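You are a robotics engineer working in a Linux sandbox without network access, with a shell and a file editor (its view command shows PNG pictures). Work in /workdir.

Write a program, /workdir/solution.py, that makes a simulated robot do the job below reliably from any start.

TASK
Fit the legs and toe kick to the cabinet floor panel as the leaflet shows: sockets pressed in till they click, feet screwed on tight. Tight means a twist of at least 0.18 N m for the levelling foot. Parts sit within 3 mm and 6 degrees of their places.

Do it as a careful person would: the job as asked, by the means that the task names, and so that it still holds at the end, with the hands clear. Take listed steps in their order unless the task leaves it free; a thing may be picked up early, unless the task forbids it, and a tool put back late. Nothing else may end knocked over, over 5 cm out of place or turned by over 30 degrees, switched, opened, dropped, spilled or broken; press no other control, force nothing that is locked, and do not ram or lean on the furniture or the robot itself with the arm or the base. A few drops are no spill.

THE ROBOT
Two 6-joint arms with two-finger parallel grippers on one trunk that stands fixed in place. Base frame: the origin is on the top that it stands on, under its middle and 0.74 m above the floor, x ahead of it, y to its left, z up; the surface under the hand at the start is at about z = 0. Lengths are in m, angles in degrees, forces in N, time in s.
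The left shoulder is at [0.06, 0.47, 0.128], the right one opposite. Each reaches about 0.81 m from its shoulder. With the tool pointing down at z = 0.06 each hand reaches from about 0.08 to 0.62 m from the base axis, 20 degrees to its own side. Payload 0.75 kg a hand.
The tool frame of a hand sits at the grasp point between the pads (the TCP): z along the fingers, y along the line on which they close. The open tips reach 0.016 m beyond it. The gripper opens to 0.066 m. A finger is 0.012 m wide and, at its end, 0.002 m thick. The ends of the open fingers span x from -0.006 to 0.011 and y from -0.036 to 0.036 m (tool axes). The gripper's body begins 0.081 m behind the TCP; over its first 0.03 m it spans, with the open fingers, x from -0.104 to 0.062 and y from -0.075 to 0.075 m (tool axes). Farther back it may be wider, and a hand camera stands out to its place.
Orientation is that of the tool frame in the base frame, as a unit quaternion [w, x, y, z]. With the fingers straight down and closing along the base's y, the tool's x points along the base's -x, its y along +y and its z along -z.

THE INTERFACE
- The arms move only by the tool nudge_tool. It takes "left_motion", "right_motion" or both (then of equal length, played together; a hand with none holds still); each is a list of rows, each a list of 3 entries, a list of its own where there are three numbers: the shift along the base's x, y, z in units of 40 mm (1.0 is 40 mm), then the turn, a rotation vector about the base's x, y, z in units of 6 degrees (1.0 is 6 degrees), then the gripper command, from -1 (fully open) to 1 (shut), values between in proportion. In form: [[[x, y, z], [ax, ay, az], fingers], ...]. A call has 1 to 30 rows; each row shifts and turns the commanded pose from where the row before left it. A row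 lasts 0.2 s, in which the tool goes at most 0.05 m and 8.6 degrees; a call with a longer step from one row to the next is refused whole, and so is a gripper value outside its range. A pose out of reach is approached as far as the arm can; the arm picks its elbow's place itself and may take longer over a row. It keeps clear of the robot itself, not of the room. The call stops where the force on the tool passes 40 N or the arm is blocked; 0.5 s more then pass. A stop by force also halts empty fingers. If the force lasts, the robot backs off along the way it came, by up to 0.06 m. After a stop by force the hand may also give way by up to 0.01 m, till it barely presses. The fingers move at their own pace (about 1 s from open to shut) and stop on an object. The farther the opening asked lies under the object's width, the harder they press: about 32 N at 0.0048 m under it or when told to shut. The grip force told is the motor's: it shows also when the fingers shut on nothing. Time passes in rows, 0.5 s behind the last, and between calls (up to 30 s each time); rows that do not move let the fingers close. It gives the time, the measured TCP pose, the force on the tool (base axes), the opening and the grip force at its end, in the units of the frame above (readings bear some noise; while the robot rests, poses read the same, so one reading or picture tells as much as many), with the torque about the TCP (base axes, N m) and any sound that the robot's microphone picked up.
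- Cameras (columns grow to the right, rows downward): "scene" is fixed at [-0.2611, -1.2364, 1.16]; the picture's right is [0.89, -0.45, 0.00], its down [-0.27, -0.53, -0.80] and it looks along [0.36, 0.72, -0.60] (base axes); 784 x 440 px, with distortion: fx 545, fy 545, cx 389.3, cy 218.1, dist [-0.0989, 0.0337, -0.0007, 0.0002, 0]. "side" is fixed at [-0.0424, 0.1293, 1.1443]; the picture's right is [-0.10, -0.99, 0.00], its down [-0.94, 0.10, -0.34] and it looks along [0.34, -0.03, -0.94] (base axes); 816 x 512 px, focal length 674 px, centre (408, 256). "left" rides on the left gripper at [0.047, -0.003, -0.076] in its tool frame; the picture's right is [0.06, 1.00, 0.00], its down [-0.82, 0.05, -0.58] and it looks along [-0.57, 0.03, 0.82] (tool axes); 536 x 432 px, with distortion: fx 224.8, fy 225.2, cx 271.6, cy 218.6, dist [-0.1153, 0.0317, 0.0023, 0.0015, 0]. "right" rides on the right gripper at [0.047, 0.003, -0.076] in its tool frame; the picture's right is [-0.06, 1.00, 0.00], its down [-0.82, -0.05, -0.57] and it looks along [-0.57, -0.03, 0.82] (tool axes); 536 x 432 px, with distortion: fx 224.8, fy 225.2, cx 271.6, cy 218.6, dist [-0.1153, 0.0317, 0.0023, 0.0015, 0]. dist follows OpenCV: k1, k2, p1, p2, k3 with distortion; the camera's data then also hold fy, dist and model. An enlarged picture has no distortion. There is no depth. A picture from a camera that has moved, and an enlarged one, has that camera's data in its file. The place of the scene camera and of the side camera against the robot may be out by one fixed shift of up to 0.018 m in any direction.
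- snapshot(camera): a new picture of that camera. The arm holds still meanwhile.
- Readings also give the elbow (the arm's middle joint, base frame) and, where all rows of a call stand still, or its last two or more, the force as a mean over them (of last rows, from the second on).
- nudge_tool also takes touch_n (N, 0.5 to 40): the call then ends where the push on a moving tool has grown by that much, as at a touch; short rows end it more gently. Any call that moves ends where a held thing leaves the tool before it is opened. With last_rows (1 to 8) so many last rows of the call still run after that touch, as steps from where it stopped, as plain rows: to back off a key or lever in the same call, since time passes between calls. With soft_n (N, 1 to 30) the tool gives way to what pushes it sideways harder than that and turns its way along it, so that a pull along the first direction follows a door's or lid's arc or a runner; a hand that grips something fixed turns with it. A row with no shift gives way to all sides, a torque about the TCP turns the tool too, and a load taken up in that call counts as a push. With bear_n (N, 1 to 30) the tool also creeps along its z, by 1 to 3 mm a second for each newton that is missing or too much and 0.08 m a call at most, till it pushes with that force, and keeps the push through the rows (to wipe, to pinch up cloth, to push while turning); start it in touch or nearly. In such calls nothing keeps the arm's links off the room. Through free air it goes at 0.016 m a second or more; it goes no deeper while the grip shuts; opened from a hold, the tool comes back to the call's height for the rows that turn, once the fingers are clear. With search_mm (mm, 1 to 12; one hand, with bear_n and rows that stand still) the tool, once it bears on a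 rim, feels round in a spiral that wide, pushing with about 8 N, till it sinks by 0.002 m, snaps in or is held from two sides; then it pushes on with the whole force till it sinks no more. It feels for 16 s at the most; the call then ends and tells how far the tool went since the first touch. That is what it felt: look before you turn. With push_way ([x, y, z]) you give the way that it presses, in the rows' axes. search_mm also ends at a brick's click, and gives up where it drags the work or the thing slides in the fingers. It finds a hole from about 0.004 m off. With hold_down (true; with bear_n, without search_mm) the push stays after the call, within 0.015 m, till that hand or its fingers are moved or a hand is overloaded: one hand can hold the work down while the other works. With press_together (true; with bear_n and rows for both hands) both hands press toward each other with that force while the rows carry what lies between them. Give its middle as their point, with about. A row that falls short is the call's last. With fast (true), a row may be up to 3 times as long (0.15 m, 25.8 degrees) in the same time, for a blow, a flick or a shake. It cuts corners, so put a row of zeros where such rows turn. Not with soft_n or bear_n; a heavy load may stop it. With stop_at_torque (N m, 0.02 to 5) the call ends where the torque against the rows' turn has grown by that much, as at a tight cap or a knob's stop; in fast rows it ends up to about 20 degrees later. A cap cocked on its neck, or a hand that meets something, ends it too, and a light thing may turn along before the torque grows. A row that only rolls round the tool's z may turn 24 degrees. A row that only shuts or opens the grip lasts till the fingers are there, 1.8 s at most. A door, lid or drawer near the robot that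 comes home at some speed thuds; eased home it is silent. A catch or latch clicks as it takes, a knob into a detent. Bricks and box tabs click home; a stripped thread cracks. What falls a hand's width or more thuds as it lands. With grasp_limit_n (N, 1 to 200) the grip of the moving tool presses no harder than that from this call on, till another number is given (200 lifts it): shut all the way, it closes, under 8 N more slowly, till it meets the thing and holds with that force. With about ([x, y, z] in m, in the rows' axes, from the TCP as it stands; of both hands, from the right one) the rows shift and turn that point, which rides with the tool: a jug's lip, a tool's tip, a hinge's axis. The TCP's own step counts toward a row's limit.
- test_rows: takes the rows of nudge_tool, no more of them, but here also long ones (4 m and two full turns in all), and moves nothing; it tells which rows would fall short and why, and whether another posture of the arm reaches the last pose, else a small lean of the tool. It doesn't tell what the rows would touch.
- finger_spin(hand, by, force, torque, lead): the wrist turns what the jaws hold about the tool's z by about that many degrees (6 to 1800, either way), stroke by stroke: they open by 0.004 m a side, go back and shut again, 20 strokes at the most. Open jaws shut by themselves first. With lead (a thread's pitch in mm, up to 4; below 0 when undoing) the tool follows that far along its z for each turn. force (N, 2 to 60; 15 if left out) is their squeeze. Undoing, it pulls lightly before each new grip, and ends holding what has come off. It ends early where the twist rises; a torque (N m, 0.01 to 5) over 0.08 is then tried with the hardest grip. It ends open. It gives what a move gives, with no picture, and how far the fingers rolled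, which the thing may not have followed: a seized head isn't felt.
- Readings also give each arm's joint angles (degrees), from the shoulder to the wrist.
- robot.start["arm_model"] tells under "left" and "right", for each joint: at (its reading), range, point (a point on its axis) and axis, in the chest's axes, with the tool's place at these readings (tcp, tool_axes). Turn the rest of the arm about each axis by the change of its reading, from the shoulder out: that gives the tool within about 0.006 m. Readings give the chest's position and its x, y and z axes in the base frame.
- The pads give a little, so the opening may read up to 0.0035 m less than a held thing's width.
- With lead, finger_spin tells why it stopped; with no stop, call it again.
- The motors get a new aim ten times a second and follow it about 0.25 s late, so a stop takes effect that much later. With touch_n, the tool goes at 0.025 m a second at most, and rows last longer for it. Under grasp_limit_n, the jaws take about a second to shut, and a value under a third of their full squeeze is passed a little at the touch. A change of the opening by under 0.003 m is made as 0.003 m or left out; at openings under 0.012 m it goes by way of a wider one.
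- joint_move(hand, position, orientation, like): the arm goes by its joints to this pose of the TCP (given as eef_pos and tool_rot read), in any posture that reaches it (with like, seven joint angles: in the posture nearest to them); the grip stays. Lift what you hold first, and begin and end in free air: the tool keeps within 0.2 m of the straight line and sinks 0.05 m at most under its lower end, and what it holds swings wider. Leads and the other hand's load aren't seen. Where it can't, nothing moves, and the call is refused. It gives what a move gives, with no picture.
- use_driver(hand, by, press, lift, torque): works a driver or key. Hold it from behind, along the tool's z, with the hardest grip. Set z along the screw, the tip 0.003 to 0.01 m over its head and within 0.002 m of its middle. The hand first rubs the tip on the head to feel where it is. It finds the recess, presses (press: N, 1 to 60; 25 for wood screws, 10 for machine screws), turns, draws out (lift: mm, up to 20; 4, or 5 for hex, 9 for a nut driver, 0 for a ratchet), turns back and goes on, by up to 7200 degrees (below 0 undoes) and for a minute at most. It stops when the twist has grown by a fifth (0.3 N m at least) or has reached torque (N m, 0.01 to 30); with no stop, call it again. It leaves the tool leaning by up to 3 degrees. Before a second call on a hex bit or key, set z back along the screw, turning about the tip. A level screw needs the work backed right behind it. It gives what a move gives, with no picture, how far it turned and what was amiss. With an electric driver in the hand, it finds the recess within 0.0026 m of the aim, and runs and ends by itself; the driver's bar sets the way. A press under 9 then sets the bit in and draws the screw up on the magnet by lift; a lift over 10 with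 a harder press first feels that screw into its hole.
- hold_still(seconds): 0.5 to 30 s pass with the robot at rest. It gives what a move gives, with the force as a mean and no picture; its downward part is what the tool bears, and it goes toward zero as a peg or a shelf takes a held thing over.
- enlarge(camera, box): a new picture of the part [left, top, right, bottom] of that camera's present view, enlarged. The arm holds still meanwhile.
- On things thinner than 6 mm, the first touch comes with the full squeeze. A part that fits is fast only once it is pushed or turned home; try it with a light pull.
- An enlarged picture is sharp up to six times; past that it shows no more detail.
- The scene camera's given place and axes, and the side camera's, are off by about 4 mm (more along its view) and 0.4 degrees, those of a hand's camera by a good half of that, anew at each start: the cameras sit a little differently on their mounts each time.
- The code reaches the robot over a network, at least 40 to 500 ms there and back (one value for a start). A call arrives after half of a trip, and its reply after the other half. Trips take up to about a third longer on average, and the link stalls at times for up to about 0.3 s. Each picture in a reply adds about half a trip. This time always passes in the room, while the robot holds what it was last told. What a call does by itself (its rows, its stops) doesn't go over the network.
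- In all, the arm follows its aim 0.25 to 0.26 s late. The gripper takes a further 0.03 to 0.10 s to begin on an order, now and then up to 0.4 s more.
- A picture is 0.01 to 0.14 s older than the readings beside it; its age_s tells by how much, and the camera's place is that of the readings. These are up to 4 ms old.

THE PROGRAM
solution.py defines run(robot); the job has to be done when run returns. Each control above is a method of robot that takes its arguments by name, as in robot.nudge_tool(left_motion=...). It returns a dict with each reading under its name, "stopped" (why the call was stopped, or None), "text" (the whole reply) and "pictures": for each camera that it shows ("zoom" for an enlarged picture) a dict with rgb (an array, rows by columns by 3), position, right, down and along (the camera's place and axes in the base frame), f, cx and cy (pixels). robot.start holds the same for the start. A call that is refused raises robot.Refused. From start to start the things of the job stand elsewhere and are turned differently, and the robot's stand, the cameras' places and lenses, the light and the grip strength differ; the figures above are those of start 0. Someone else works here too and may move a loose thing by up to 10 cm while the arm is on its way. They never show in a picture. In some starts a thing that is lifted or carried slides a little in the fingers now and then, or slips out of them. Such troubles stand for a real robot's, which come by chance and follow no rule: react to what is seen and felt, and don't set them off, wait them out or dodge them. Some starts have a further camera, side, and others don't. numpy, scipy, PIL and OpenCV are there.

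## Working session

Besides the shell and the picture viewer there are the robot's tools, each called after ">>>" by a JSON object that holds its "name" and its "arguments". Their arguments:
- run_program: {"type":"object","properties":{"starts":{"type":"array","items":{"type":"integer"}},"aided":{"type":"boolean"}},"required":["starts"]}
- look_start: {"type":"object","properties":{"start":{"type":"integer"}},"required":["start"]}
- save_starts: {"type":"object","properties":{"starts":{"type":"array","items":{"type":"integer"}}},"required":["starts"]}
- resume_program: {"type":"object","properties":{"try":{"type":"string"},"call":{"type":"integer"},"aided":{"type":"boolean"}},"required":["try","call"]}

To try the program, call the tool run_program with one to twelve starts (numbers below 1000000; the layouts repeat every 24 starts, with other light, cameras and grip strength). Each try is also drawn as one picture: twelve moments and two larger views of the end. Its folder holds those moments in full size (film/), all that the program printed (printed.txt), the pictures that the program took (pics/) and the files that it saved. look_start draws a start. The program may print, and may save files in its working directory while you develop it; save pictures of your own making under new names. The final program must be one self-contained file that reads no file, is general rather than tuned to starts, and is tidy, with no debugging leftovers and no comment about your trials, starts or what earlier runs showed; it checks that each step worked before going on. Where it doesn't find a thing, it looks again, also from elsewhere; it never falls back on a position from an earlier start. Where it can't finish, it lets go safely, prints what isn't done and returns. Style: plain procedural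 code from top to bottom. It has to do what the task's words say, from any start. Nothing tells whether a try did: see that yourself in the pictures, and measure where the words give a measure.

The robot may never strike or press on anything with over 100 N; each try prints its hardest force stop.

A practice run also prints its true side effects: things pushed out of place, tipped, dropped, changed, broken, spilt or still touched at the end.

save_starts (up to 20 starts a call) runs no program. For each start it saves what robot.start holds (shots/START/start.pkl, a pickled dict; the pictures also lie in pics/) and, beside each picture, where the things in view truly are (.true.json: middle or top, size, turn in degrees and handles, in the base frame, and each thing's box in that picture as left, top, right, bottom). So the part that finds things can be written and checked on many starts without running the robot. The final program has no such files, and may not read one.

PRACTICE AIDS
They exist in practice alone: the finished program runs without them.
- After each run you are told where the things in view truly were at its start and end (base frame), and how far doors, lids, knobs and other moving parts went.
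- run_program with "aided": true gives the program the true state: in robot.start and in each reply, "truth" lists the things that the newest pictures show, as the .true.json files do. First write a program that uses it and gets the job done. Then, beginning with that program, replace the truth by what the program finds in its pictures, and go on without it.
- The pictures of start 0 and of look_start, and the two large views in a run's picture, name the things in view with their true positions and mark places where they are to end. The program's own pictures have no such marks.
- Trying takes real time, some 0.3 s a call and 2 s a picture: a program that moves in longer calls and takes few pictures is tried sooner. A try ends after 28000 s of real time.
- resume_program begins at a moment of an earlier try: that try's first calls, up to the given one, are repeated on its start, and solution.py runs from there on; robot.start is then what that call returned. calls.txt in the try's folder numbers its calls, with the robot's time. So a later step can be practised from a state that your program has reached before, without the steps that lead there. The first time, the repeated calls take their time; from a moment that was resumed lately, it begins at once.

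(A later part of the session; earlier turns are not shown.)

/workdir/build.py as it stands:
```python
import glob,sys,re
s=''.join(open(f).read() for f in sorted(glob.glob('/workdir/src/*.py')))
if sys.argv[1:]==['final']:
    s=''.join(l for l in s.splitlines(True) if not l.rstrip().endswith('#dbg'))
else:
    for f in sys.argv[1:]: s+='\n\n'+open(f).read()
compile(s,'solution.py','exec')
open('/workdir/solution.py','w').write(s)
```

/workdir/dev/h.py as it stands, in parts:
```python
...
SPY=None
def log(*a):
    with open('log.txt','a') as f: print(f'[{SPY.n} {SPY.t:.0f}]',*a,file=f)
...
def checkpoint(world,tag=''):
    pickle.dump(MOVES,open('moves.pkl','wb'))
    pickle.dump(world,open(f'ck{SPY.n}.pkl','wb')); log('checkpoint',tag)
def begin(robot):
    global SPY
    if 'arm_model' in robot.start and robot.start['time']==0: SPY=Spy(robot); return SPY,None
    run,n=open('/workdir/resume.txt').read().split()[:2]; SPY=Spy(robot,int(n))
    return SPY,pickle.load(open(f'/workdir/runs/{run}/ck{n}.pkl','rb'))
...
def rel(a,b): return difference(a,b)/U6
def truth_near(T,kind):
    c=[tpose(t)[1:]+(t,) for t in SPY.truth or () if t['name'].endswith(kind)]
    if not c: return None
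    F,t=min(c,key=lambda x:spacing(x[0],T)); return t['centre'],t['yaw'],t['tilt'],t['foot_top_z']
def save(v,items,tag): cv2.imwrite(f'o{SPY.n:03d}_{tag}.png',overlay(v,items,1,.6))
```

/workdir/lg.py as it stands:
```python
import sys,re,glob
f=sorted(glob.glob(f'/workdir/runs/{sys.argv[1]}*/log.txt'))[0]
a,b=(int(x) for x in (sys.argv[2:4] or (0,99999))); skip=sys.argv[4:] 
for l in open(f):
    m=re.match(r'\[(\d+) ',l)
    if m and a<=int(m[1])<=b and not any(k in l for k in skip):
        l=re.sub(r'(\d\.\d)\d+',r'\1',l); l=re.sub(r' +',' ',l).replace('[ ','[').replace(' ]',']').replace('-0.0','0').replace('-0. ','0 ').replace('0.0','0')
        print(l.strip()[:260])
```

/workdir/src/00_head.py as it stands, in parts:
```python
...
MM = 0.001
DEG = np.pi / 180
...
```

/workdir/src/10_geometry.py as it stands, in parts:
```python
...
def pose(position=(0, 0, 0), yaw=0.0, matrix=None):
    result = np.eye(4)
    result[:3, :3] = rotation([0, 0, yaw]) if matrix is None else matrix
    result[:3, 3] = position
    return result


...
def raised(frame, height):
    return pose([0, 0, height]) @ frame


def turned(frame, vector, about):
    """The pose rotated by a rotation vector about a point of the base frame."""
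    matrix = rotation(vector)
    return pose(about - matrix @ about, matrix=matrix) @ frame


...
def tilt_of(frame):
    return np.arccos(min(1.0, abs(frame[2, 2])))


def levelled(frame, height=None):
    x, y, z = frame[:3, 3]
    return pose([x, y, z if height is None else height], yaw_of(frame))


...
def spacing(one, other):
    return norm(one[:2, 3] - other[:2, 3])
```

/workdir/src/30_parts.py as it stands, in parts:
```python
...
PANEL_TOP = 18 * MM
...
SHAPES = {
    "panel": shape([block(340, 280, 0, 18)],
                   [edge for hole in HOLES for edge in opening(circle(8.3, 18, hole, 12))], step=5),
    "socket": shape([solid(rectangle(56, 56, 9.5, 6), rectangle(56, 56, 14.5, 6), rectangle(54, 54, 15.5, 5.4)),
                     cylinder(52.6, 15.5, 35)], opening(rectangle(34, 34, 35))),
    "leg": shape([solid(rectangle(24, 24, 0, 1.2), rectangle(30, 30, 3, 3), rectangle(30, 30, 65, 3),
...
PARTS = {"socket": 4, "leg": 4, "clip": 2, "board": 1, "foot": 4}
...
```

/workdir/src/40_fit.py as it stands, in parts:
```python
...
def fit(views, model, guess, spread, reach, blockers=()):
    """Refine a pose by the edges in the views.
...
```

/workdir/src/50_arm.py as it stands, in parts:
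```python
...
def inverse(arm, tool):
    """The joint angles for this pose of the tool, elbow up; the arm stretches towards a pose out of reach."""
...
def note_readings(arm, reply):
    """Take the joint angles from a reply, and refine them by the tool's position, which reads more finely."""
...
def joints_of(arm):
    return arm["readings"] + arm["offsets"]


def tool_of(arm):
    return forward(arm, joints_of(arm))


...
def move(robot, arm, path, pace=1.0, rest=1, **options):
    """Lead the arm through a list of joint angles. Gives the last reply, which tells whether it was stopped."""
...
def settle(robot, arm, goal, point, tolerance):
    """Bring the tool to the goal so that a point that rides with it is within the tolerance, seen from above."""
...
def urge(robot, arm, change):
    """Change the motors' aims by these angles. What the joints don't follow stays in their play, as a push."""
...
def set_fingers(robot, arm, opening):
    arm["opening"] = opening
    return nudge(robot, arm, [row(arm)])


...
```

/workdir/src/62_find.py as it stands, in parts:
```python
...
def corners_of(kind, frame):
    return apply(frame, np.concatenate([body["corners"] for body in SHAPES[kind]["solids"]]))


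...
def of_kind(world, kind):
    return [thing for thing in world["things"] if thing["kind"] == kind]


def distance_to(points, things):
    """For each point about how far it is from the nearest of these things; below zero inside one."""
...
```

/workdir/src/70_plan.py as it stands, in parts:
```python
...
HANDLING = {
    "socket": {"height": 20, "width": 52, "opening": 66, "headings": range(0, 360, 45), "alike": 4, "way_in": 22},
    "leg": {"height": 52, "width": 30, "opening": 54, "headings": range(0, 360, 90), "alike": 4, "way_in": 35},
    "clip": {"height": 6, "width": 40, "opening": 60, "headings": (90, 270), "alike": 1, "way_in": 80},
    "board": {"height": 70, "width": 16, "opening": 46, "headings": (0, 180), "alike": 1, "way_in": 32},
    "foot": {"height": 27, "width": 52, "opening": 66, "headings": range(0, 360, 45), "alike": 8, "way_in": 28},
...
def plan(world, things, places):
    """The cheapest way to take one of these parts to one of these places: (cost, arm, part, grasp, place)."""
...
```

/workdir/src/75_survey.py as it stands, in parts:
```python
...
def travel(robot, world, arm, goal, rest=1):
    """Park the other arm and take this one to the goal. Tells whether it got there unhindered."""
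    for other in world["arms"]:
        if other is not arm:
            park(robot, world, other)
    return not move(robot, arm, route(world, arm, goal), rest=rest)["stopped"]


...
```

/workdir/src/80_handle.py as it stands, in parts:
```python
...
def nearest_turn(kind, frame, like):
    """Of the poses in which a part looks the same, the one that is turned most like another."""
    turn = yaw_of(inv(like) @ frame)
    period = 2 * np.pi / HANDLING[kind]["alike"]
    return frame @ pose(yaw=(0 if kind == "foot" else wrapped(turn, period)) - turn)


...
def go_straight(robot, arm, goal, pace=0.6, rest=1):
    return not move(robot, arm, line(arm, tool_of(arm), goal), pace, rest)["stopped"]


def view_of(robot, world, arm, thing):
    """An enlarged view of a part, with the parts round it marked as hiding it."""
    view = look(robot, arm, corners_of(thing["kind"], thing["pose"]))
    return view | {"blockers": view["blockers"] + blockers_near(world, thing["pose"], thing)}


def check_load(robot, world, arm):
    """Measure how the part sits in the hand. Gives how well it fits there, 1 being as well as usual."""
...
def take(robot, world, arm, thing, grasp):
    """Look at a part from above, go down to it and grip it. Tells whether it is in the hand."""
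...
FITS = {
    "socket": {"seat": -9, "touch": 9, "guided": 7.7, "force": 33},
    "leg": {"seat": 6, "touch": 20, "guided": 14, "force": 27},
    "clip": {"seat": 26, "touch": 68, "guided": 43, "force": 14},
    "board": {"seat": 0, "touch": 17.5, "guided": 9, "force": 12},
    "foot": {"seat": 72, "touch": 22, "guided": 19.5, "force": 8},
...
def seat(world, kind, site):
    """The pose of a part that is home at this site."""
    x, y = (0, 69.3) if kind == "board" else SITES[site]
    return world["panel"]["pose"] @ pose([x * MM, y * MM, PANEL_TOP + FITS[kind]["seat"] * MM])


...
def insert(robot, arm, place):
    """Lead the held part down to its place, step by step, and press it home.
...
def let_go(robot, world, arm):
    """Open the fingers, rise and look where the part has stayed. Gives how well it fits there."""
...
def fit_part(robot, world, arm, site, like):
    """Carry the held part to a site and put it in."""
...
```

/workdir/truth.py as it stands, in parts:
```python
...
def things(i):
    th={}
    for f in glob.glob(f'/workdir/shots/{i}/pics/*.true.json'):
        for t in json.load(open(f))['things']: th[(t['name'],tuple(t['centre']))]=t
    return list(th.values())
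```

```bash
cd /workdir && python - <<'E'
import re
s=open('src/70_plan.py').read()
s+='''

RELAY_COST = 3.0
RELAY_SPOTS = [(x, y) for x in (0, -45, 45) for y in (-43, -95, 20, 85)] + [(-110, 95), (110, 95)]


def plan_relay(world, things, places):
    """The cheapest way to take one of these parts to a spot on the panel from which it goes on more easily."""
    kind, onward = things[0]["kind"], []
    period = 2 * np.pi / HANDLING[kind]["alike"]
    for x, y in RELAY_SPOTS:
        for yaw in np.arange(0, period, 45 * DEG):
            spot = world["panel"]["pose"] @ pose([x * MM, y * MM, PANEL_TOP], yaw)
            others = [thing for thing in world["things"] if thing is not world["panel"]]
            if distance_to(corners_of(kind, spot), others).min() > 12 * MM:
                onward.append((plan(world, [{"kind": kind, "pose": spot}], places)[0], spot))
    best = (np.inf,)
    for cost, spot in sorted(onward, key=lambda option: option[0]):
        if cost + RELAY_COST >= best[0] - 0.3:
            break
        first, *way = plan(world, things, [spot @ pose(yaw=turn) for turn in np.arange(0, 6.2, period)])
        if first + cost + RELAY_COST < best[0]:
            best = first + cost + RELAY_COST, *way
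    return best
'''
open('src/70_plan.py','w').write(s)
s=open('src/80_handle.py').read()
s+='''

def put_down(robot, world, arm, place):
    """Stand the held part on a free spot."""
    thing = arm["load"]
    travel(robot, world, arm, raised(place, 15 * MM) @ inv(thing["hold"]), rest=2)
    check_load(robot, world, arm)
    goal = raised(place, 4 * MM) @ inv(thing["hold"])
    go_straight(robot, arm, goal)
    settle(robot, arm, goal, thing["hold"][:3, 3], 3 * MM)
    go_straight(robot, arm, raised(tool_of(arm), place[2, 3] - 2.5 * MM - (tool_of(arm) @ thing["hold"])[2, 3]), rest=2)
    log('  down', rel(tool_of(arm) @ thing["hold"], place))  #dbg
    quality = let_go(robot, world, arm)
    log('  stands', round(quality, 2), rel(thing["pose"], place))  #dbg
'''
open('src/80_handle.py','w').write(s)
E
cat > dev/e5.py <<'E'
def run(robot):
    robot,world=begin(robot)
    for kind in PARTS:
        while True:
            loose=[t for t in of_kind(world,kind) if t['site'] is None]
            free=[i for i in range(PARTS[kind]) if all(t['site']!=i for t in of_kind(world,kind))]
            if not loose: break
            n=HANDLING[kind]['alike']
            places=[seat(world,kind,i)@pose(yaw=k*2*np.pi/n) for i in free for k in range(n)]
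            t0=time.time(); p=plan(world,loose,places); relay=False
            if p[0]>RELAY_COST+.5:
                p2=plan_relay(world,loose,places)
                if p2[0]<p[0]: p,relay=p2,True
            if p[0]==np.inf: log('no plan',kind); return
            cost,arm,th,g,place=p; log('plan',kind,relay,round(cost,2),arm['name'],round(tilt_of(g)/DEG),place[:3,3],round(time.time()-t0,1))
            if not take(robot,world,arm,th,g): return
            if relay: put_down(robot,world,arm,place); continue
            fit_part(robot,world,arm,min(free,key=lambda i:spacing(seat(world,kind,i),place)),place)
            if kind=='foot': return
            checkpoint(world,'done')
E
echo "017_start12 264" > resume.txt; python build.py dev/h.py dev/e5.py; tail -3 runs/017_start12/calls.txt | cut -c1-200; ls runs/017_start12
```

```text
262 434.1 s nudge_tool
263 435.9 s nudge_tool
264 435.9 s enlarge
calls.txt
ck100.pkl
ck110.pkl
ck123.pkl
ck133.pkl
ck149.pkl
ck179.pkl
ck189.pkl
ck206.pkl
ck219.pkl
ck235.pkl
ck246.pkl
ck264.pkl
ck79.pkl
ck91.pkl
film
film.png
log.txt
moves.pkl
o077_held.png
o091_after.png
o099_held.png
o110_after.png
o121_held.png
o133_after.png
o145_held.png
o179_after.png
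o188_held.png
o206_after.png
o217_held.png
o235_after.png
o245_held.png
o264_after.png
pics
printed.txt
solution.py
```

>>> {"name": "resume_program", "arguments": {"try": "017_start12", "call": 264, "aided": true}}

```text
start 12: the program ran to its end; ended at 696 s after 160 calls; force stops 0; side effects: pl foot1 is still touched; picture: runs/018_start12/film.png
truly, at the start (base frame, m): cabinet floor panel middle [0.378, 0.046, 0.009], turned -89.0 degrees; square leg middle [0.119, -0.212, 0.044], turned -106.0 degrees; square leg middle [0.437, -0.233, 0.044], turned -72.0 degrees; square leg middle [0.18, -0.051, 0.044], turned 76.0 degrees; square leg middle [0.397, -0.179, 0.044], turned 0.0 degrees; toe kick clip middle [0.121, 0.148, 0.015], turned 148.0 degrees; toe kick clip middle [0.533, 0.318, 0.015], turned -27.0 degrees; toe kick board middle [0.38, 0.47, 0.056], turned 0.0 degrees; leg socket middle [0.054, 0.254, 0.018], turned -173.0 degrees; levelling foot middle [0.378, -0.378, 0.018], turned 25.0 degrees; leg socket middle [0.231, 0.279, 0.018], turned -86.0 degrees; levelling foot middle [0.204, -0.317, 0.018], turned -162.0 degrees; leg socket middle [0.373, 0.361, 0.018], turned 110.0 degrees; levelling foot middle [0.284, -0.195, 0.018], turned -101.0 degrees; leg socket middle [0.324, 0.577, 0.018], turned 115.0 degrees; levelling foot middle [0.579, -0.357, 0.018], turned -176.0 degrees
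truly, at the end (base frame, m): cabinet floor panel middle [0.377, 0.044, 0.009], turned -88.0 degrees; square leg middle [0.283, -0.084, 0.068], turned -88.0 degrees; square leg middle [0.385, 0.169, 0.068], turned -88.0 degrees; square leg middle [0.275, 0.166, 0.068], turned 93.0 degrees; square leg middle [0.393, -0.081, 0.068], turned 1.0 degrees; toe kick clip middle [0.397, 0.169, 0.059], turned -89.0 degrees; toe kick clip middle [0.405, -0.081, 0.059], turned -89.0 degrees; toe kick board middle [0.436, 0.045, 0.064], turned -88.0 degrees; leg socket middle [0.283, -0.084, 0.027], turned -178.0 degrees; levelling foot middle [0.378, -0.378, 0.018], turned 25.0 degrees; leg socket middle [0.275, 0.166, 0.027], turned -88.0 degrees; levelling foot middle [0.392, -0.082, 0.135], turned -159.0 degrees; leg socket middle [0.385, 0.169, 0.027], turned 92.0 degrees; levelling foot middle [0.284, -0.195, 0.018], turned -101.0 degrees; leg socket middle [0.393, -0.081, 0.027], turned 92.0 degrees; levelling foot middle [0.579, -0.357, 0.018], turned -176.0 degrees
```

```bash
cd /workdir && python lg.py 018 0 9999 settle
```

```text
[264 436] plan leg True 3.2 right 0 [0.2 0 0] 2.3
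[266 444] seen leg 1.2 [-0.6 1.1 0 0.1 0.1 -1.7]
[269 448] gap 28.9 [0 -0.8 -1.4 -0.3 -0.3 -0.1]
[273 456] down [0.3 -3.6 1.0 0 -0.1 0.3]
[276 460] stands 1.1 [0.4 -3.3 0.8 0.1 0.3 0]
[276 460] plan leg False 0 left 0 [0.3 0.1 0] 0.1
[279 469] seen leg 1.0 [-0.4 -0.9 -0.5 -0.1 -0.1 0]
[281 472] gap 28.9 [-0.2 1.8 -3.1 0.4 0 -0.2]
[283 477] panel 1.0 [0.9 0.6 0.3 0 0. -0.1] [0.5 0.2 0.6 0.1 0.2 0.1]
[285 480] load 1.3 [0.6 1.4 -0.1 0.1 0.1 0.3]
[288 483] checkpoint over
[290 486] in [0.3 0 21.0 0 -0.1 0.1] [1.2 -0.8 3.6] [0.2 0.7 0.5 0.1 -0.2 -0.3] 3.0
[291 487] in [-0.3 -0.8 19.3 -0.1 0 -0.1] [1.5 -1.1 4.0] [0.2 0.8 0.6 -0.1 0 -0.1] 3.0
[292 488] in [0.7 -0.1 17.1 0 -0.1 -0.2] [1.6 -0.3 4.7] [0.2 0.8 0.7 0 0 0] 3.0
[293 489] in [1.4 0.7 12.4 0.1 -0.1 -0.1] [3.8 -1.5 3.9] [0.3 0.7 0.6 0.1 0.4 0.3] 3.0
[294 490] in [1.3 0.4 5.7 0.2 0.1 -0.1] [1.6 -0.9 3.6] [0.2 0.3 0.9 0.1 -0.3 0] 6.0
[295 492] in [1.3 0.6 0.9 0.2 0 -0.1] [2.6 -1.5 5.] [0.2 0.3 1.2 0.1 -0.4 0] 6.0
[296 493] in [1.2 0.7 0.2 -0.1 -0.3 -0.1] [4.2 -3.2 11.7] [0.1 1.0 1.2 0.1 -0.1 0] 6.0
[297 494] in [1.0 0.6 0.1 -0.2 -0.2 0] [0.9 -0.5 14.4] [0.1 1.8 1.2 0 0.4 0] 6.0
[298 495] in [1.0 0.6 0 -0.1 0 0] [-2.0 1.7 18.4] [0.1 2.5 1.3 0 0.3 0.1] 6.0
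[299 496] in [1.0 0.6 -0.1 -0.1 0 0] [-0.7 1.1 24.8] [0.2 3.1 1.5 0 0.3 0.1] 6.0
[300 498] in [0.9 0.6 -0.2 -0.1 0 0] [-4.1 4.8 28.0] [0.2 3.7 1.7 0 0.1 0.1] 5.6
[301 499] in [0.9 0.7 -0.1 -0.1 0 0] [-2.7 3.5 31.1] [0.2 4.0 1.7 0 0.1 0.1] 2.1
[305 503] result 0.3 False 1.2 [0 -0.1 0.1 0.1 0 0.1] ([0.3, 0.1, 0], -88.0, 0, [0, 0.1]) ([0.3, 0, 0], -88.0, 0, [0, 0])
[305 503] checkpoint done
[305 503] plan clip False 0 left 0 [0.3 0.1 0] 0
[307 508] seen clip 1.5 [0 -1.2 -0.6 0 0 0.4]
[311 514] gap 38.5 [0.2 -1.6 -0.5 -0.2 0.3 0]
[314 522] panel 1.0 [0 0 0 0 0 0] [5. 0.4 0.7 0.1 0.2 0.4]
[316 524] load 1.4 [1.7 1.2 -0.4 0.2 -0.3 0.3]
[318 527] checkpoint over
[320 529] in [0.6 0.2 66.2 0 0 -0.2] [1.6 -0.9 3.8] [0.2 0.3 0.5 0 -0.2 0.3] 6.0
[321 530] in [-0.2 0.6 60.6 0 0.1 0.3] [1.4 0 3.6] [0.2 0.5 0.4 0.2 0 0] 6.0
[322 532] in [-1.1 -1.2 54.5 -0.2 0.5 0] [0.8 -0.9 3.6] [0.2 0.3 0.6 -0.1 -0.3 0] 6.0
[323 533] in [-0.4 -0.4 48.2 0 0.4 0] [1.0 -0.6 3.5] [0.2 0.2 0.7 -0.3 -0.4 0] 6.0
[324 534] in [0.3 0.6 45.2 0.1 0.2 0] [1.4 -0.5 3.2] [0.2 0.3 0.6 -0.1 -0.3 0.1] 3.0
[325 535] in [0 0.7 42.2 0.1 0.2 0] [1.3 0 3.6] [0.2 0.3 0.5 0 -0.3 0.1] 3.0
[326 536] in [-1.5 2.5 35.2 0.1 0.2 0] [1.8 -0.7 3.1] [0.2 0.5 0.1 0 0 0.1] 6.0
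[327 538] in [-1.6 1.7 29.5 -0.1 0 -0.1] [0.8 -1.1 3.6] [0.2 0.5 0.1 0 0 0] 6.0
[328 539] in [-1.0 1.2 24.2 -0.2 0 0] [1.6 -0.7 3.6] [0.2 0.6 0.2 -0.1 0.1 0.1] 6.0
[329 540] in [-1.7 1.8 17.7 0 0.1 0] [-0.5 1.9 2.1] [0.3 0.6 0 -0.1 0 0] 6.0
[330 541] in [-0.9 0.8 11.2 0 0 0] [2.4 -1.6 2.5] [0.3 0.4 0.3 -0.1 0 0] 6.0
[331 542] in [-0.7 0.7 6.8 -0.3 -0.2 -0.] [2.1 -1.1 3.5] [0.4 0.7 0.1 -0.1 0.2 0.1] 6.0
[332 544] in [-0.8 0.7 0.8 0 0 0] [1.9 -0.3 3.5] [0.4 0.7 0.1 -0.1 0.2 0] 6.0
[333 545] in [-0.1 0.1 -0.3 -0.2 -0.1 0] [3.2 -1.8 12.7] [0.4 1.1 0.4 0 -0.4 0] 6.0
[334 546] in [-0.2 0.1 -0.4 -0.2 -0.1 0] [1.6 -0.3 14.2] [0.4 1.8 0.5 0 0.1 -0.] 5.4
[335 547] in [-0.2 0.1 -0.5 -0.1 -0.1 0] [-1.1 1.9 15.8] [0.4 2.2 0.4 0 0.3 0] 2.9
[336 548] in [-0.3 0.1 -0.6 -0.1 -0.1 0] [-2.0 2.3 17.3] [0.4 2.5 0.2 0 0.3 0] 1.2
[340 553] result -0.3 False 1.4 [-0.2 0.4 -0.7 0 0 -0.1] ([0.3, 0.1, 0], -88.0, 0, [0, 0]) ([0.3, 0, 0], -88.0, 0, [0, 0])
[340 553] checkpoint done
[340 553] plan clip True 3.3 left 0 [0.3 0 0] 5.0
[343 566] seen clip 1.4 [-0.6 -0.6 -0.5 0 0 -0.1]
[346 570] gap 38.5 [0 -0.6 -0.7 0 0 -0.1]
[350 579] down [-0.7 1.1 -0.5 0.1 0 -0.2]
[353 582] stands 1.4 [-1.6 0.3 -0.7 0 -0.1 -0.2]
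[353 582] plan clip False 0 right 0 [0.3 0 0] 0
[356 593] seen clip 1.4 [-0.2 1.8 -0.2 0 0 0]
[360 599] gap 38.5 [0.1 0 -1.0 0.6 0.4 -0.1]
[362 604] panel 0.9 [0 -0.6 0.1 0 0 0.2] [5. 0.5 0.9 0.2 0.2 0.5]
[364 606] load 1.4 [0. -0.3 -1.1 -0.5 -0.2 -0.1]
[365 608] checkpoint over
[367 610] in [-0.7 -1.0 64.1 0 -0.1 0] [2.2 1.4 3.1] [0.2 0.2 0.1 0.1 -0.2 0.1] 6.0
[368 611] in [-0.5 0.1 59.4 0.3 -0.2 0] [1.6 1.1 3.5] [0.2 0.4 0.1 0 -0.2 0.1] 6.0
[369 612] in [-0.1 0.2 53.8 0.4 -0.4 0] [1.9 1.0 3.6] [0.2 0.5 0. 0 0 0.1] 6.0
[370 614] in [-1.0 -0.6 47.5 0.3 -0.4 0] [2.1 1.3 3.3] [0.2 0.7 -0.4 0 0.2 0.2] 6.0
[371 615] in [-0.6 0.2 45.4 0.4 -0.4 0.1] [0.5 0 3.3] [0.1 0.6 0 -0.1 -0.2 0.3] 3.0
[372 616] in [-0.3 -0.6 40.7 0.3 -0.6 -0.1] [2.3 2.1 2.6] [0.1 0.7 -0.6 -0.1 0.3 0.1] 3.0
[373 617] in [-0.5 -0.6 34.6 -0.1 -0.2 -0.1] [-1.8 -2.8 1.6] [0 0.9 -0.7 0.2 0 -0.3] 6.9
[374 618] in [0.7 1.0 29.0 0.1 -0.4 -0.1] [0.4 0.8 3.7] [0 0.9 -0.4 0.2 0.2 -0.3] 6.8
[375 620] in [0.8 1.0 22.5 0 -0.2 -0.1] [0.5 1.0 3.5] [-0.1 1.0 -0.5 0.2 0.3 -0.2] 6.9
[376 621] in [1.0 1.2 15.1 0 -0.2 -0.1] [0.5 1.3 3.7] [-0.2 1.0 -0.6 0.2 0.2 -0.2] 6.8
[377 622] in [1.2 1.3 9.5 -0.1 -0.2 -0.1] [-0.5 0.8 4.3] [-0.3 1.0 -0.5 0.2 -0.1 -0.2] 6.8
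[378 623] in [0.5 0.9 2.3 -0.1 0.3 -0.2] [-0.5 1.3 4.2] [-0.3 1.0 -0.5 -0.1 0 -0.1] 6.8
[379 625] in [0.8 0.9 -0.6 0.1 0.2 -0.1] [2.4 4.9 10.3] [-0.2 1.1 0 -0.2 -0.7 0] 6.8
[380 626] in [0.7 1.0 -0.6 0.2 0 0] [4.9 6.5 14.1] [-0.1 1.8 0.1 -0.1 -0.1 0] 6.8
[381 627] in [0.6 0.9 -0.6 0.2 0 0] [0.4 1.9 13.0] [-0.1 2.3 0 -0.1 0.4 0] 3.9
[382 628] in [0.6 0.9 -0.7 0.2 0 0] [-2.0 -1.5 17.6] [0 2.9 0 -0.1 0.4 0] 5.3
[383 629] in [0.7 0.9 -0.7 0.2 0. 0] [-5.0 -5.2 17.6] [0. 3.0 -0.3 -0.1 0.3 0] -0.9
[387 634] result -0.7 False 1.4 [-0.1 0.1 -0.6 0.1 0.3 -0.1] ([0.4, 0, 0], -88.0, 0, [0, 0]) ([0.3, 0, 0], -88.0, 0, [0, 0])
[387 634] checkpoint done
[387 634] plan board False 2.1 left 8 [0.4 0 0] 0
[390 642] seen board 0.7 [0.2 0.5 0.6 0 0 -0.1]
[392 645] gap 15.5 [-0.7 -0.5 -1.4 -0.3 0.2 0.1]
[394 651] panel 0.9 [-0.1 0 0.8 0 0 -0.2] [0.3 5. 0.5 0.1 0.2 0.2]
[396 654] load 0.9 [0.2 -0.1 0.2 -0.1 -0.4 0]
[397 655] checkpoint over
[399 657] in [1.0 0.5 18.1 0 0 -0.2] [10.8 -10.2 0.1] [0.2 -0.6 0.9 0.2 -0.6 0.3] 6.0
[400 658] in [0 1.0 11.3 0.2 0.2 0] [12.8 -12.3 -0.3] [0.3 -0.6 0.2 0.4 0 0.4] 3.0
[401 660] in [0.2 -0.8 9.1 -0.2 0.2 0] [13.0 -12.8 0.] [0.3 -0.6 0.3 0.2 0 0.3] 3.0
[402 661] in [-0.9 1.1 2.9 0 0.6 0.1] [11.6 -11.6 -2.7] [0.4 -0.5 -0.3 0 0.5 0.3] 3.0
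[403 662] in [1.1 -0.1 -0.4 -0.3 -0.3 0] [14.5 -14.7 2.6] [0.4 -0.5 0.5 0 -0.4 0] 8.4
[404 664] in [1.1 -0.2 -0.5 -0.3 -0.3 0] [9.0 -8.3 3.6] [0.4 0.5 0 0 0.5 0] 8.5
[405 665] in [0.6 0.3 -0.6 0 -0.1 0] [-7.9 9.5 0.2] [0.4 1.5 -0.3 -0.1 0.6 0.1] 8.5
[406 666] in [0.7 0.2 -0.7 0 -0.1 0] [0.2 0.9 10.8] [0.4 2.3 -0.2 -0.1 0.3 0.1] 8.4
[407 667] in [0.7 0.2 -0.7 0 -0.1 0] [-5.4 7.1 12.1] [0.4 3.0 -0.2 -0.3 0.5 0.1] 7.1
[408 668] in [0.7 0.3 -0.8 0 0 -0.1] [-8.5 10.6 14.3] [0.4 3.3 0 -0.3 0.2 0.1] 4.9
[409 670] in [0.8 0.4 -0.8 0 0 -0.1] [3.1 -2.4 19.5] [0.4 3.4 0.1 -0.2 0.2 0.1] 1.2
[413 674] result -0.7 False 1.0 [0.6 1.8 1.5 1.3 -0.4 0] ([0.4, 0, 0], -88.0, 0, [0, 0.1]) ([0.3, 0, 0], -88.0, 0, [0, 0])
[413 674] checkpoint done
[413 674] plan foot False 0 right 0 [0.3 0 0] 0.5
[416 683] seen foot 0.8 [-0.2 1. -0.1 0 0 0.]
[419 688] gap 51.4 [-0.4 0.5 -1.1 0 -0.4 -0.1]
[421 693] panel 0.9 [-1.4 0 0 0 0. 0.3] [0.5 0.3 0.9 0.1 0.2 0.1]
[423 695] load 0.9 [0 0.4 -0.1 -0.3 0.1 0.4]
[424 696] checkpoint over
```

View /workdir/runs/018_start12/film.png

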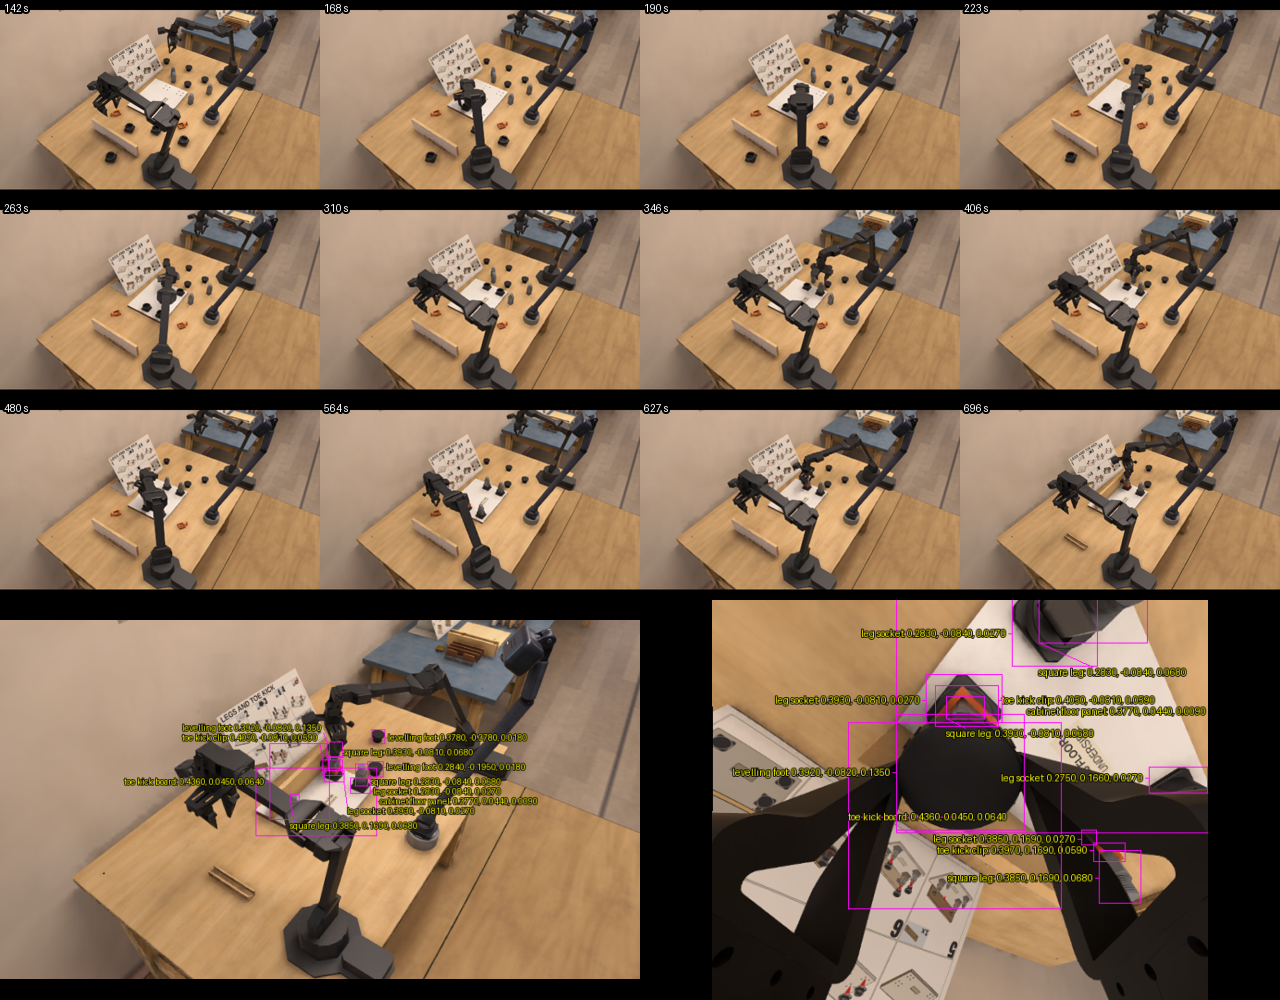

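```bash
cd /workdir && cat > dev/e7.py <<'E'
def run(robot):
    robot,world=begin(robot)
    arm=[a for a in world['arms'] if a['load'] is not None][0]; th=arm['load']; n=arm['name']
    site=min(range(4),key=lambda i:spacing(seat(world,'foot',i),th['pose']))
    place=nearest_turn('foot',seat(world,'foot',site),th['pose'])
    FITS['foot']['force']=6
    log(insert(robot,arm,place))
    checkpoint(world,'on')
    for k in range(8):
        r=robot.finger_spin(hand=n,by=360,lead=3,torque=0.25); note_readings(arm,r)
        log(rel(tool_of(arm)@th['hold'],place),r[n+'_ft_force'],r[n+'_ft_torque'],arm['gap'],arm['readings']/DEG)
        th['pose']=levelled(tool_of(arm)@th['hold'])
        v=view_of(robot,world,arm,th); f,s,_=fit([v],SHAPES['foot'],th['pose'],[2*MM]*2+[6*MM]+[DEG]*3,5*MM); log('  seen',rel(f,place),s,truth_near(f,'foot')); save(v,[(SHAPES['foot'],f)],'spin')
        if r['stopped']: break
E
echo "018_start12 424" > resume.txt; python build.py dev/h.py dev/e7.py
```

```text
(no output)
```

>>> {"name": "resume_program", "arguments": {"try": "018_start12", "call": 424, "aided": true}}

```text
start 12: the program ran to its end; ended at 751 s after 13 calls; force stops 0; side effects: none; picture: runs/019_start12/film.png
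truly, at the start (base frame, m): cabinet floor panel middle [0.378, 0.046, 0.009], turned -89.0 degrees; square leg middle [0.119, -0.212, 0.044], turned -106.0 degrees; square leg middle [0.437, -0.233, 0.044], turned -72.0 degrees; square leg middle [0.18, -0.051, 0.044], turned 76.0 degrees; square leg middle [0.397, -0.179, 0.044], turned 0.0 degrees; toe kick clip middle [0.121, 0.148, 0.015], turned 148.0 degrees; toe kick clip middle [0.533, 0.318, 0.015], turned -27.0 degrees; toe kick board middle [0.38, 0.47, 0.056], turned 0.0 degrees; leg socket middle [0.054, 0.254, 0.018], turned -173.0 degrees; levelling foot middle [0.378, -0.378, 0.018], turned 25.0 degrees; leg socket middle [0.231, 0.279, 0.018], turned -86.0 degrees; levelling foot middle [0.204, -0.317, 0.018], turned -162.0 degrees; leg socket middle [0.373, 0.361, 0.018], turned 110.0 degrees; levelling foot middle [0.284, -0.195, 0.018], turned -101.0 degrees; leg socket middle [0.324, 0.577, 0.018], turned 115.0 degrees; levelling foot middle [0.579, -0.357, 0.018], turned -176.0 degrees
truly, at the end (base frame, m): cabinet floor panel middle [0.377, 0.044, 0.009], turned -88.0 degrees; square leg middle [0.283, -0.084, 0.068], turned -88.0 degrees; square leg middle [0.385, 0.169, 0.068], turned -88.0 degrees; square leg middle [0.275, 0.166, 0.068], turned 93.0 degrees; square leg middle [0.393, -0.081, 0.068], turned 0.0 degrees; toe kick clip middle [0.398, 0.169, 0.059], turned -89.0 degrees; toe kick clip middle [0.405, -0.081, 0.059], turned -89.0 degrees; toe kick board middle [0.436, 0.045, 0.064], turned -88.0 degrees; leg socket middle [0.283, -0.084, 0.027], turned -178.0 degrees; levelling foot middle [0.378, -0.378, 0.018], turned 25.0 degrees; leg socket middle [0.275, 0.166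, 0.027], turned -88.0 degrees; levelling foot middle [0.393, -0.081, 0.116], turned 40.0 degrees; leg socket middle [0.385, 0.169, 0.027], turned 92.0 degrees; levelling foot middle [0.284, -0.195, 0.018], turned -101.0 degrees; leg socket middle [0.393, -0.081, 0.027], turned 92.0 degrees; levelling foot middle [0.579, -0.357, 0.018], turned -176.0 degrees
```

```bash
cd /workdir && cut -c1-600 runs/019*/log.txt
```

```text
[426 698]     in [-0.31 -0.43 23.5   0.14  0.11  0.56] [4.87 6.74 3.  ] [-0.21  0.6   0.28 -0.08 -0.03  0.79] 3.0
[427 700]     in [-0.62 -0.62 21.67  0.16  0.22  0.14] [3.95 5.11 3.29] [-0.18  0.81  0.16 -0.16  0.02  0.95] 3.0
[428 701]     in [ 0.11 -1.29 15.52  0.02  0.07 -0.46] [5.71 7.04 2.53] [-0.17  0.86 -0.53  0.04  0.59  0.49] 3.0
[429 702]     in [ 1.17  0.59  9.3   0.47 -0.29 -0.1 ] [4.46 6.   2.69] [-0.18  0.9  -0.49 -0.08  0.46 -0.11] 6.9
[430 703]     in [ 2.66  1.56  8.85  0.81 -0.61 -0.04] [ 6.13  7.43 10.62] [-0.09  1.65 -0.52 -0.06  0.39  0.04] 6.9
[431 704]     in [ 2.7   1.66  9.2   0.48 -0.33  0.15] [-9.43 -9.9  -0.96] [-0.07  2.04 -1.59 -0.04  0.99  0.17] -2.4
[432 706]     in [ 3.28  2.42  9.18  0.3  -0.17  0.15] [-10.01 -11.78   5.28] [-0.04  2.71 -1.4  -0.04  0.45  0.17] 7.0
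[433 707]     in [ 3.57  2.96  9.07  0.13 -0.02  0.16] [ -8.99 -10.06  11.14] [-0.03  3.09 -1.08 -0.04  0.13  0.17] 5.2
[434 708]     in [4.96 4.45 9.4  0.04 0.05 0.14] [-10.12 -11.97   8.39] [ 0.01  2.33 -0.31 -0.04 -0.41  0.19] -3.1
[435 709] (np.float64(0.009838665120928833), False)
[435 709] checkpoint on
[436 751]   call finger_spin {'hand': 'right', 'by': 360, 'lead': 3, 'torque': 0.25} | stopped: the force on the tool changed by as much as was asked; the commanded pose is now the measured one fingers rolled: 162.0 strokes: 3
[436 751] [   1.82    2.79   38.68    1.61   -0.49 -166.89] [-6.5, -6.3, -5.3] [0.07, -0.11, 0.01] 0.0659 [ 49.48  32.59  53.44   0.79  93.25 170.3 ]
[437 751]   seen [   2.1     2.2    35.42   -0.06    0.11 -166.92] 0.16682783119882488 ([0.393, -0.081, 0.116], 40.0, 0, [0.098, 0.134])
```

```bash
cd /workdir && cat > dev/e7.py <<'E'
def run(robot):
    robot,world=begin(robot)
    arm=[a for a in world['arms'] if a['load'] is not None][0]; th=arm['load']; n=arm['name']
    site=min(range(4),key=lambda i:spacing(seat(world,'foot',i),th['pose']))
    place=nearest_turn('foot',seat(world,'foot',site),th['pose'])
    hold=th['hold']
    def show(r,tag=''): log(tag,rel(tool_of(arm)@hold,place),np.array(r[n+'_ft_force']),np.array(r[n+'_ft_torque']),arm['play']/DEG,round(arm['readings'][5]/DEG,1),round(arm['gap']/MM,1))
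    for h in (19,15,11,8,6):
        go_straight(robot,arm,raised(place,h*MM)@inv(hold),rest=2); show(SPY.last,'down')
    checkpoint(world,'on')
    sgn=np.sign((inverse(arm,turned(tool_of(arm),[0,0,-.1],tool_of(arm)[:3,3]))-joints_of(arm))[5])
    for stroke in range(5):
        for k in range(10):
            r=urge(robot,arm,np.array([0,0,0,0,0,sgn*(12*DEG)])); show(r,'turn')
            if abs(arm['play'][5])>1.2*DEG: break
        else:
            set_fingers(robot,arm,.066)
            move(robot,arm,[joints_of(arm)-np.array([0,0,0,0,0,sgn*120*DEG])],rest=2)
            show(set_fingers(robot,arm,0),'regrip')
            continue
        break
    for k in range(4):
        r=urge(robot,arm,np.array([0,0,0,0,0,sgn*(1*DEG)])); show(r,'more')
    urge(robot,arm,-arm['play'])
    let_go(robot,world,arm); log(rel(th['pose'],place),truth_near(th['pose'],'foot'))
E
echo "018_start12 424" > resume.txt; python build.py dev/h.py dev/e7.py
```

```text
(no output)
```

>>> {"name": "resume_program", "arguments": {"try": "018_start12", "call": 424, "aided": true}}

```text
start 12: the program ran to its end; ended at 839 s after 78 calls; force stops 0; side effects: none; picture: runs/020_start12/film.png
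truly, at the start (base frame, m): cabinet floor panel middle [0.378, 0.046, 0.009], turned -89.0 degrees; square leg middle [0.119, -0.212, 0.044], turned -106.0 degrees; square leg middle [0.437, -0.233, 0.044], turned -72.0 degrees; square leg middle [0.18, -0.051, 0.044], turned 76.0 degrees; square leg middle [0.397, -0.179, 0.044], turned 0.0 degrees; toe kick clip middle [0.121, 0.148, 0.015], turned 148.0 degrees; toe kick clip middle [0.533, 0.318, 0.015], turned -27.0 degrees; toe kick board middle [0.38, 0.47, 0.056], turned 0.0 degrees; leg socket middle [0.054, 0.254, 0.018], turned -173.0 degrees; levelling foot middle [0.378, -0.378, 0.018], turned 25.0 degrees; leg socket middle [0.231, 0.279, 0.018], turned -86.0 degrees; levelling foot middle [0.204, -0.317, 0.018], turned -162.0 degrees; leg socket middle [0.373, 0.361, 0.018], turned 110.0 degrees; levelling foot middle [0.284, -0.195, 0.018], turned -101.0 degrees; leg socket middle [0.324, 0.577, 0.018], turned 115.0 degrees; levelling foot middle [0.579, -0.357, 0.018], turned -176.0 degrees
truly, at the end (base frame, m): cabinet floor panel middle [0.376, 0.042, 0.009], turned -89.0 degrees; square leg middle [0.282, -0.085, 0.068], turned -88.0 degrees; square leg middle [0.385, 0.168, 0.068], turned -89.0 degrees; square leg middle [0.275, 0.165, 0.068], turned 92.0 degrees; square leg middle [0.391, -0.082, 0.068], turned 1.0 degrees; toe kick clip middle [0.397, 0.167, 0.059], turned -89.0 degrees; toe kick clip middle [0.404, -0.082, 0.059], turned -89.0 degrees; toe kick board middle [0.435, 0.043, 0.064], turned -89.0 degrees; leg socket middle [0.281, -0.085, 0.027], turned -179.0 degrees; levelling foot middle [0.378, -0.378, 0.018], turned 25.0 degrees; leg socket middle [0.275, 0.165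, 0.027], turned -89.0 degrees; levelling foot middle [0.391, -0.082, 0.112], turned -38.0 degrees; leg socket middle [0.385, 0.168, 0.027], turned 91.0 degrees; levelling foot middle [0.284, -0.195, 0.018], turned -101.0 degrees; leg socket middle [0.391, -0.082, 0.027], turned 91.0 degrees; levelling foot middle [0.579, -0.357, 0.018], turned -176.0 degrees
```

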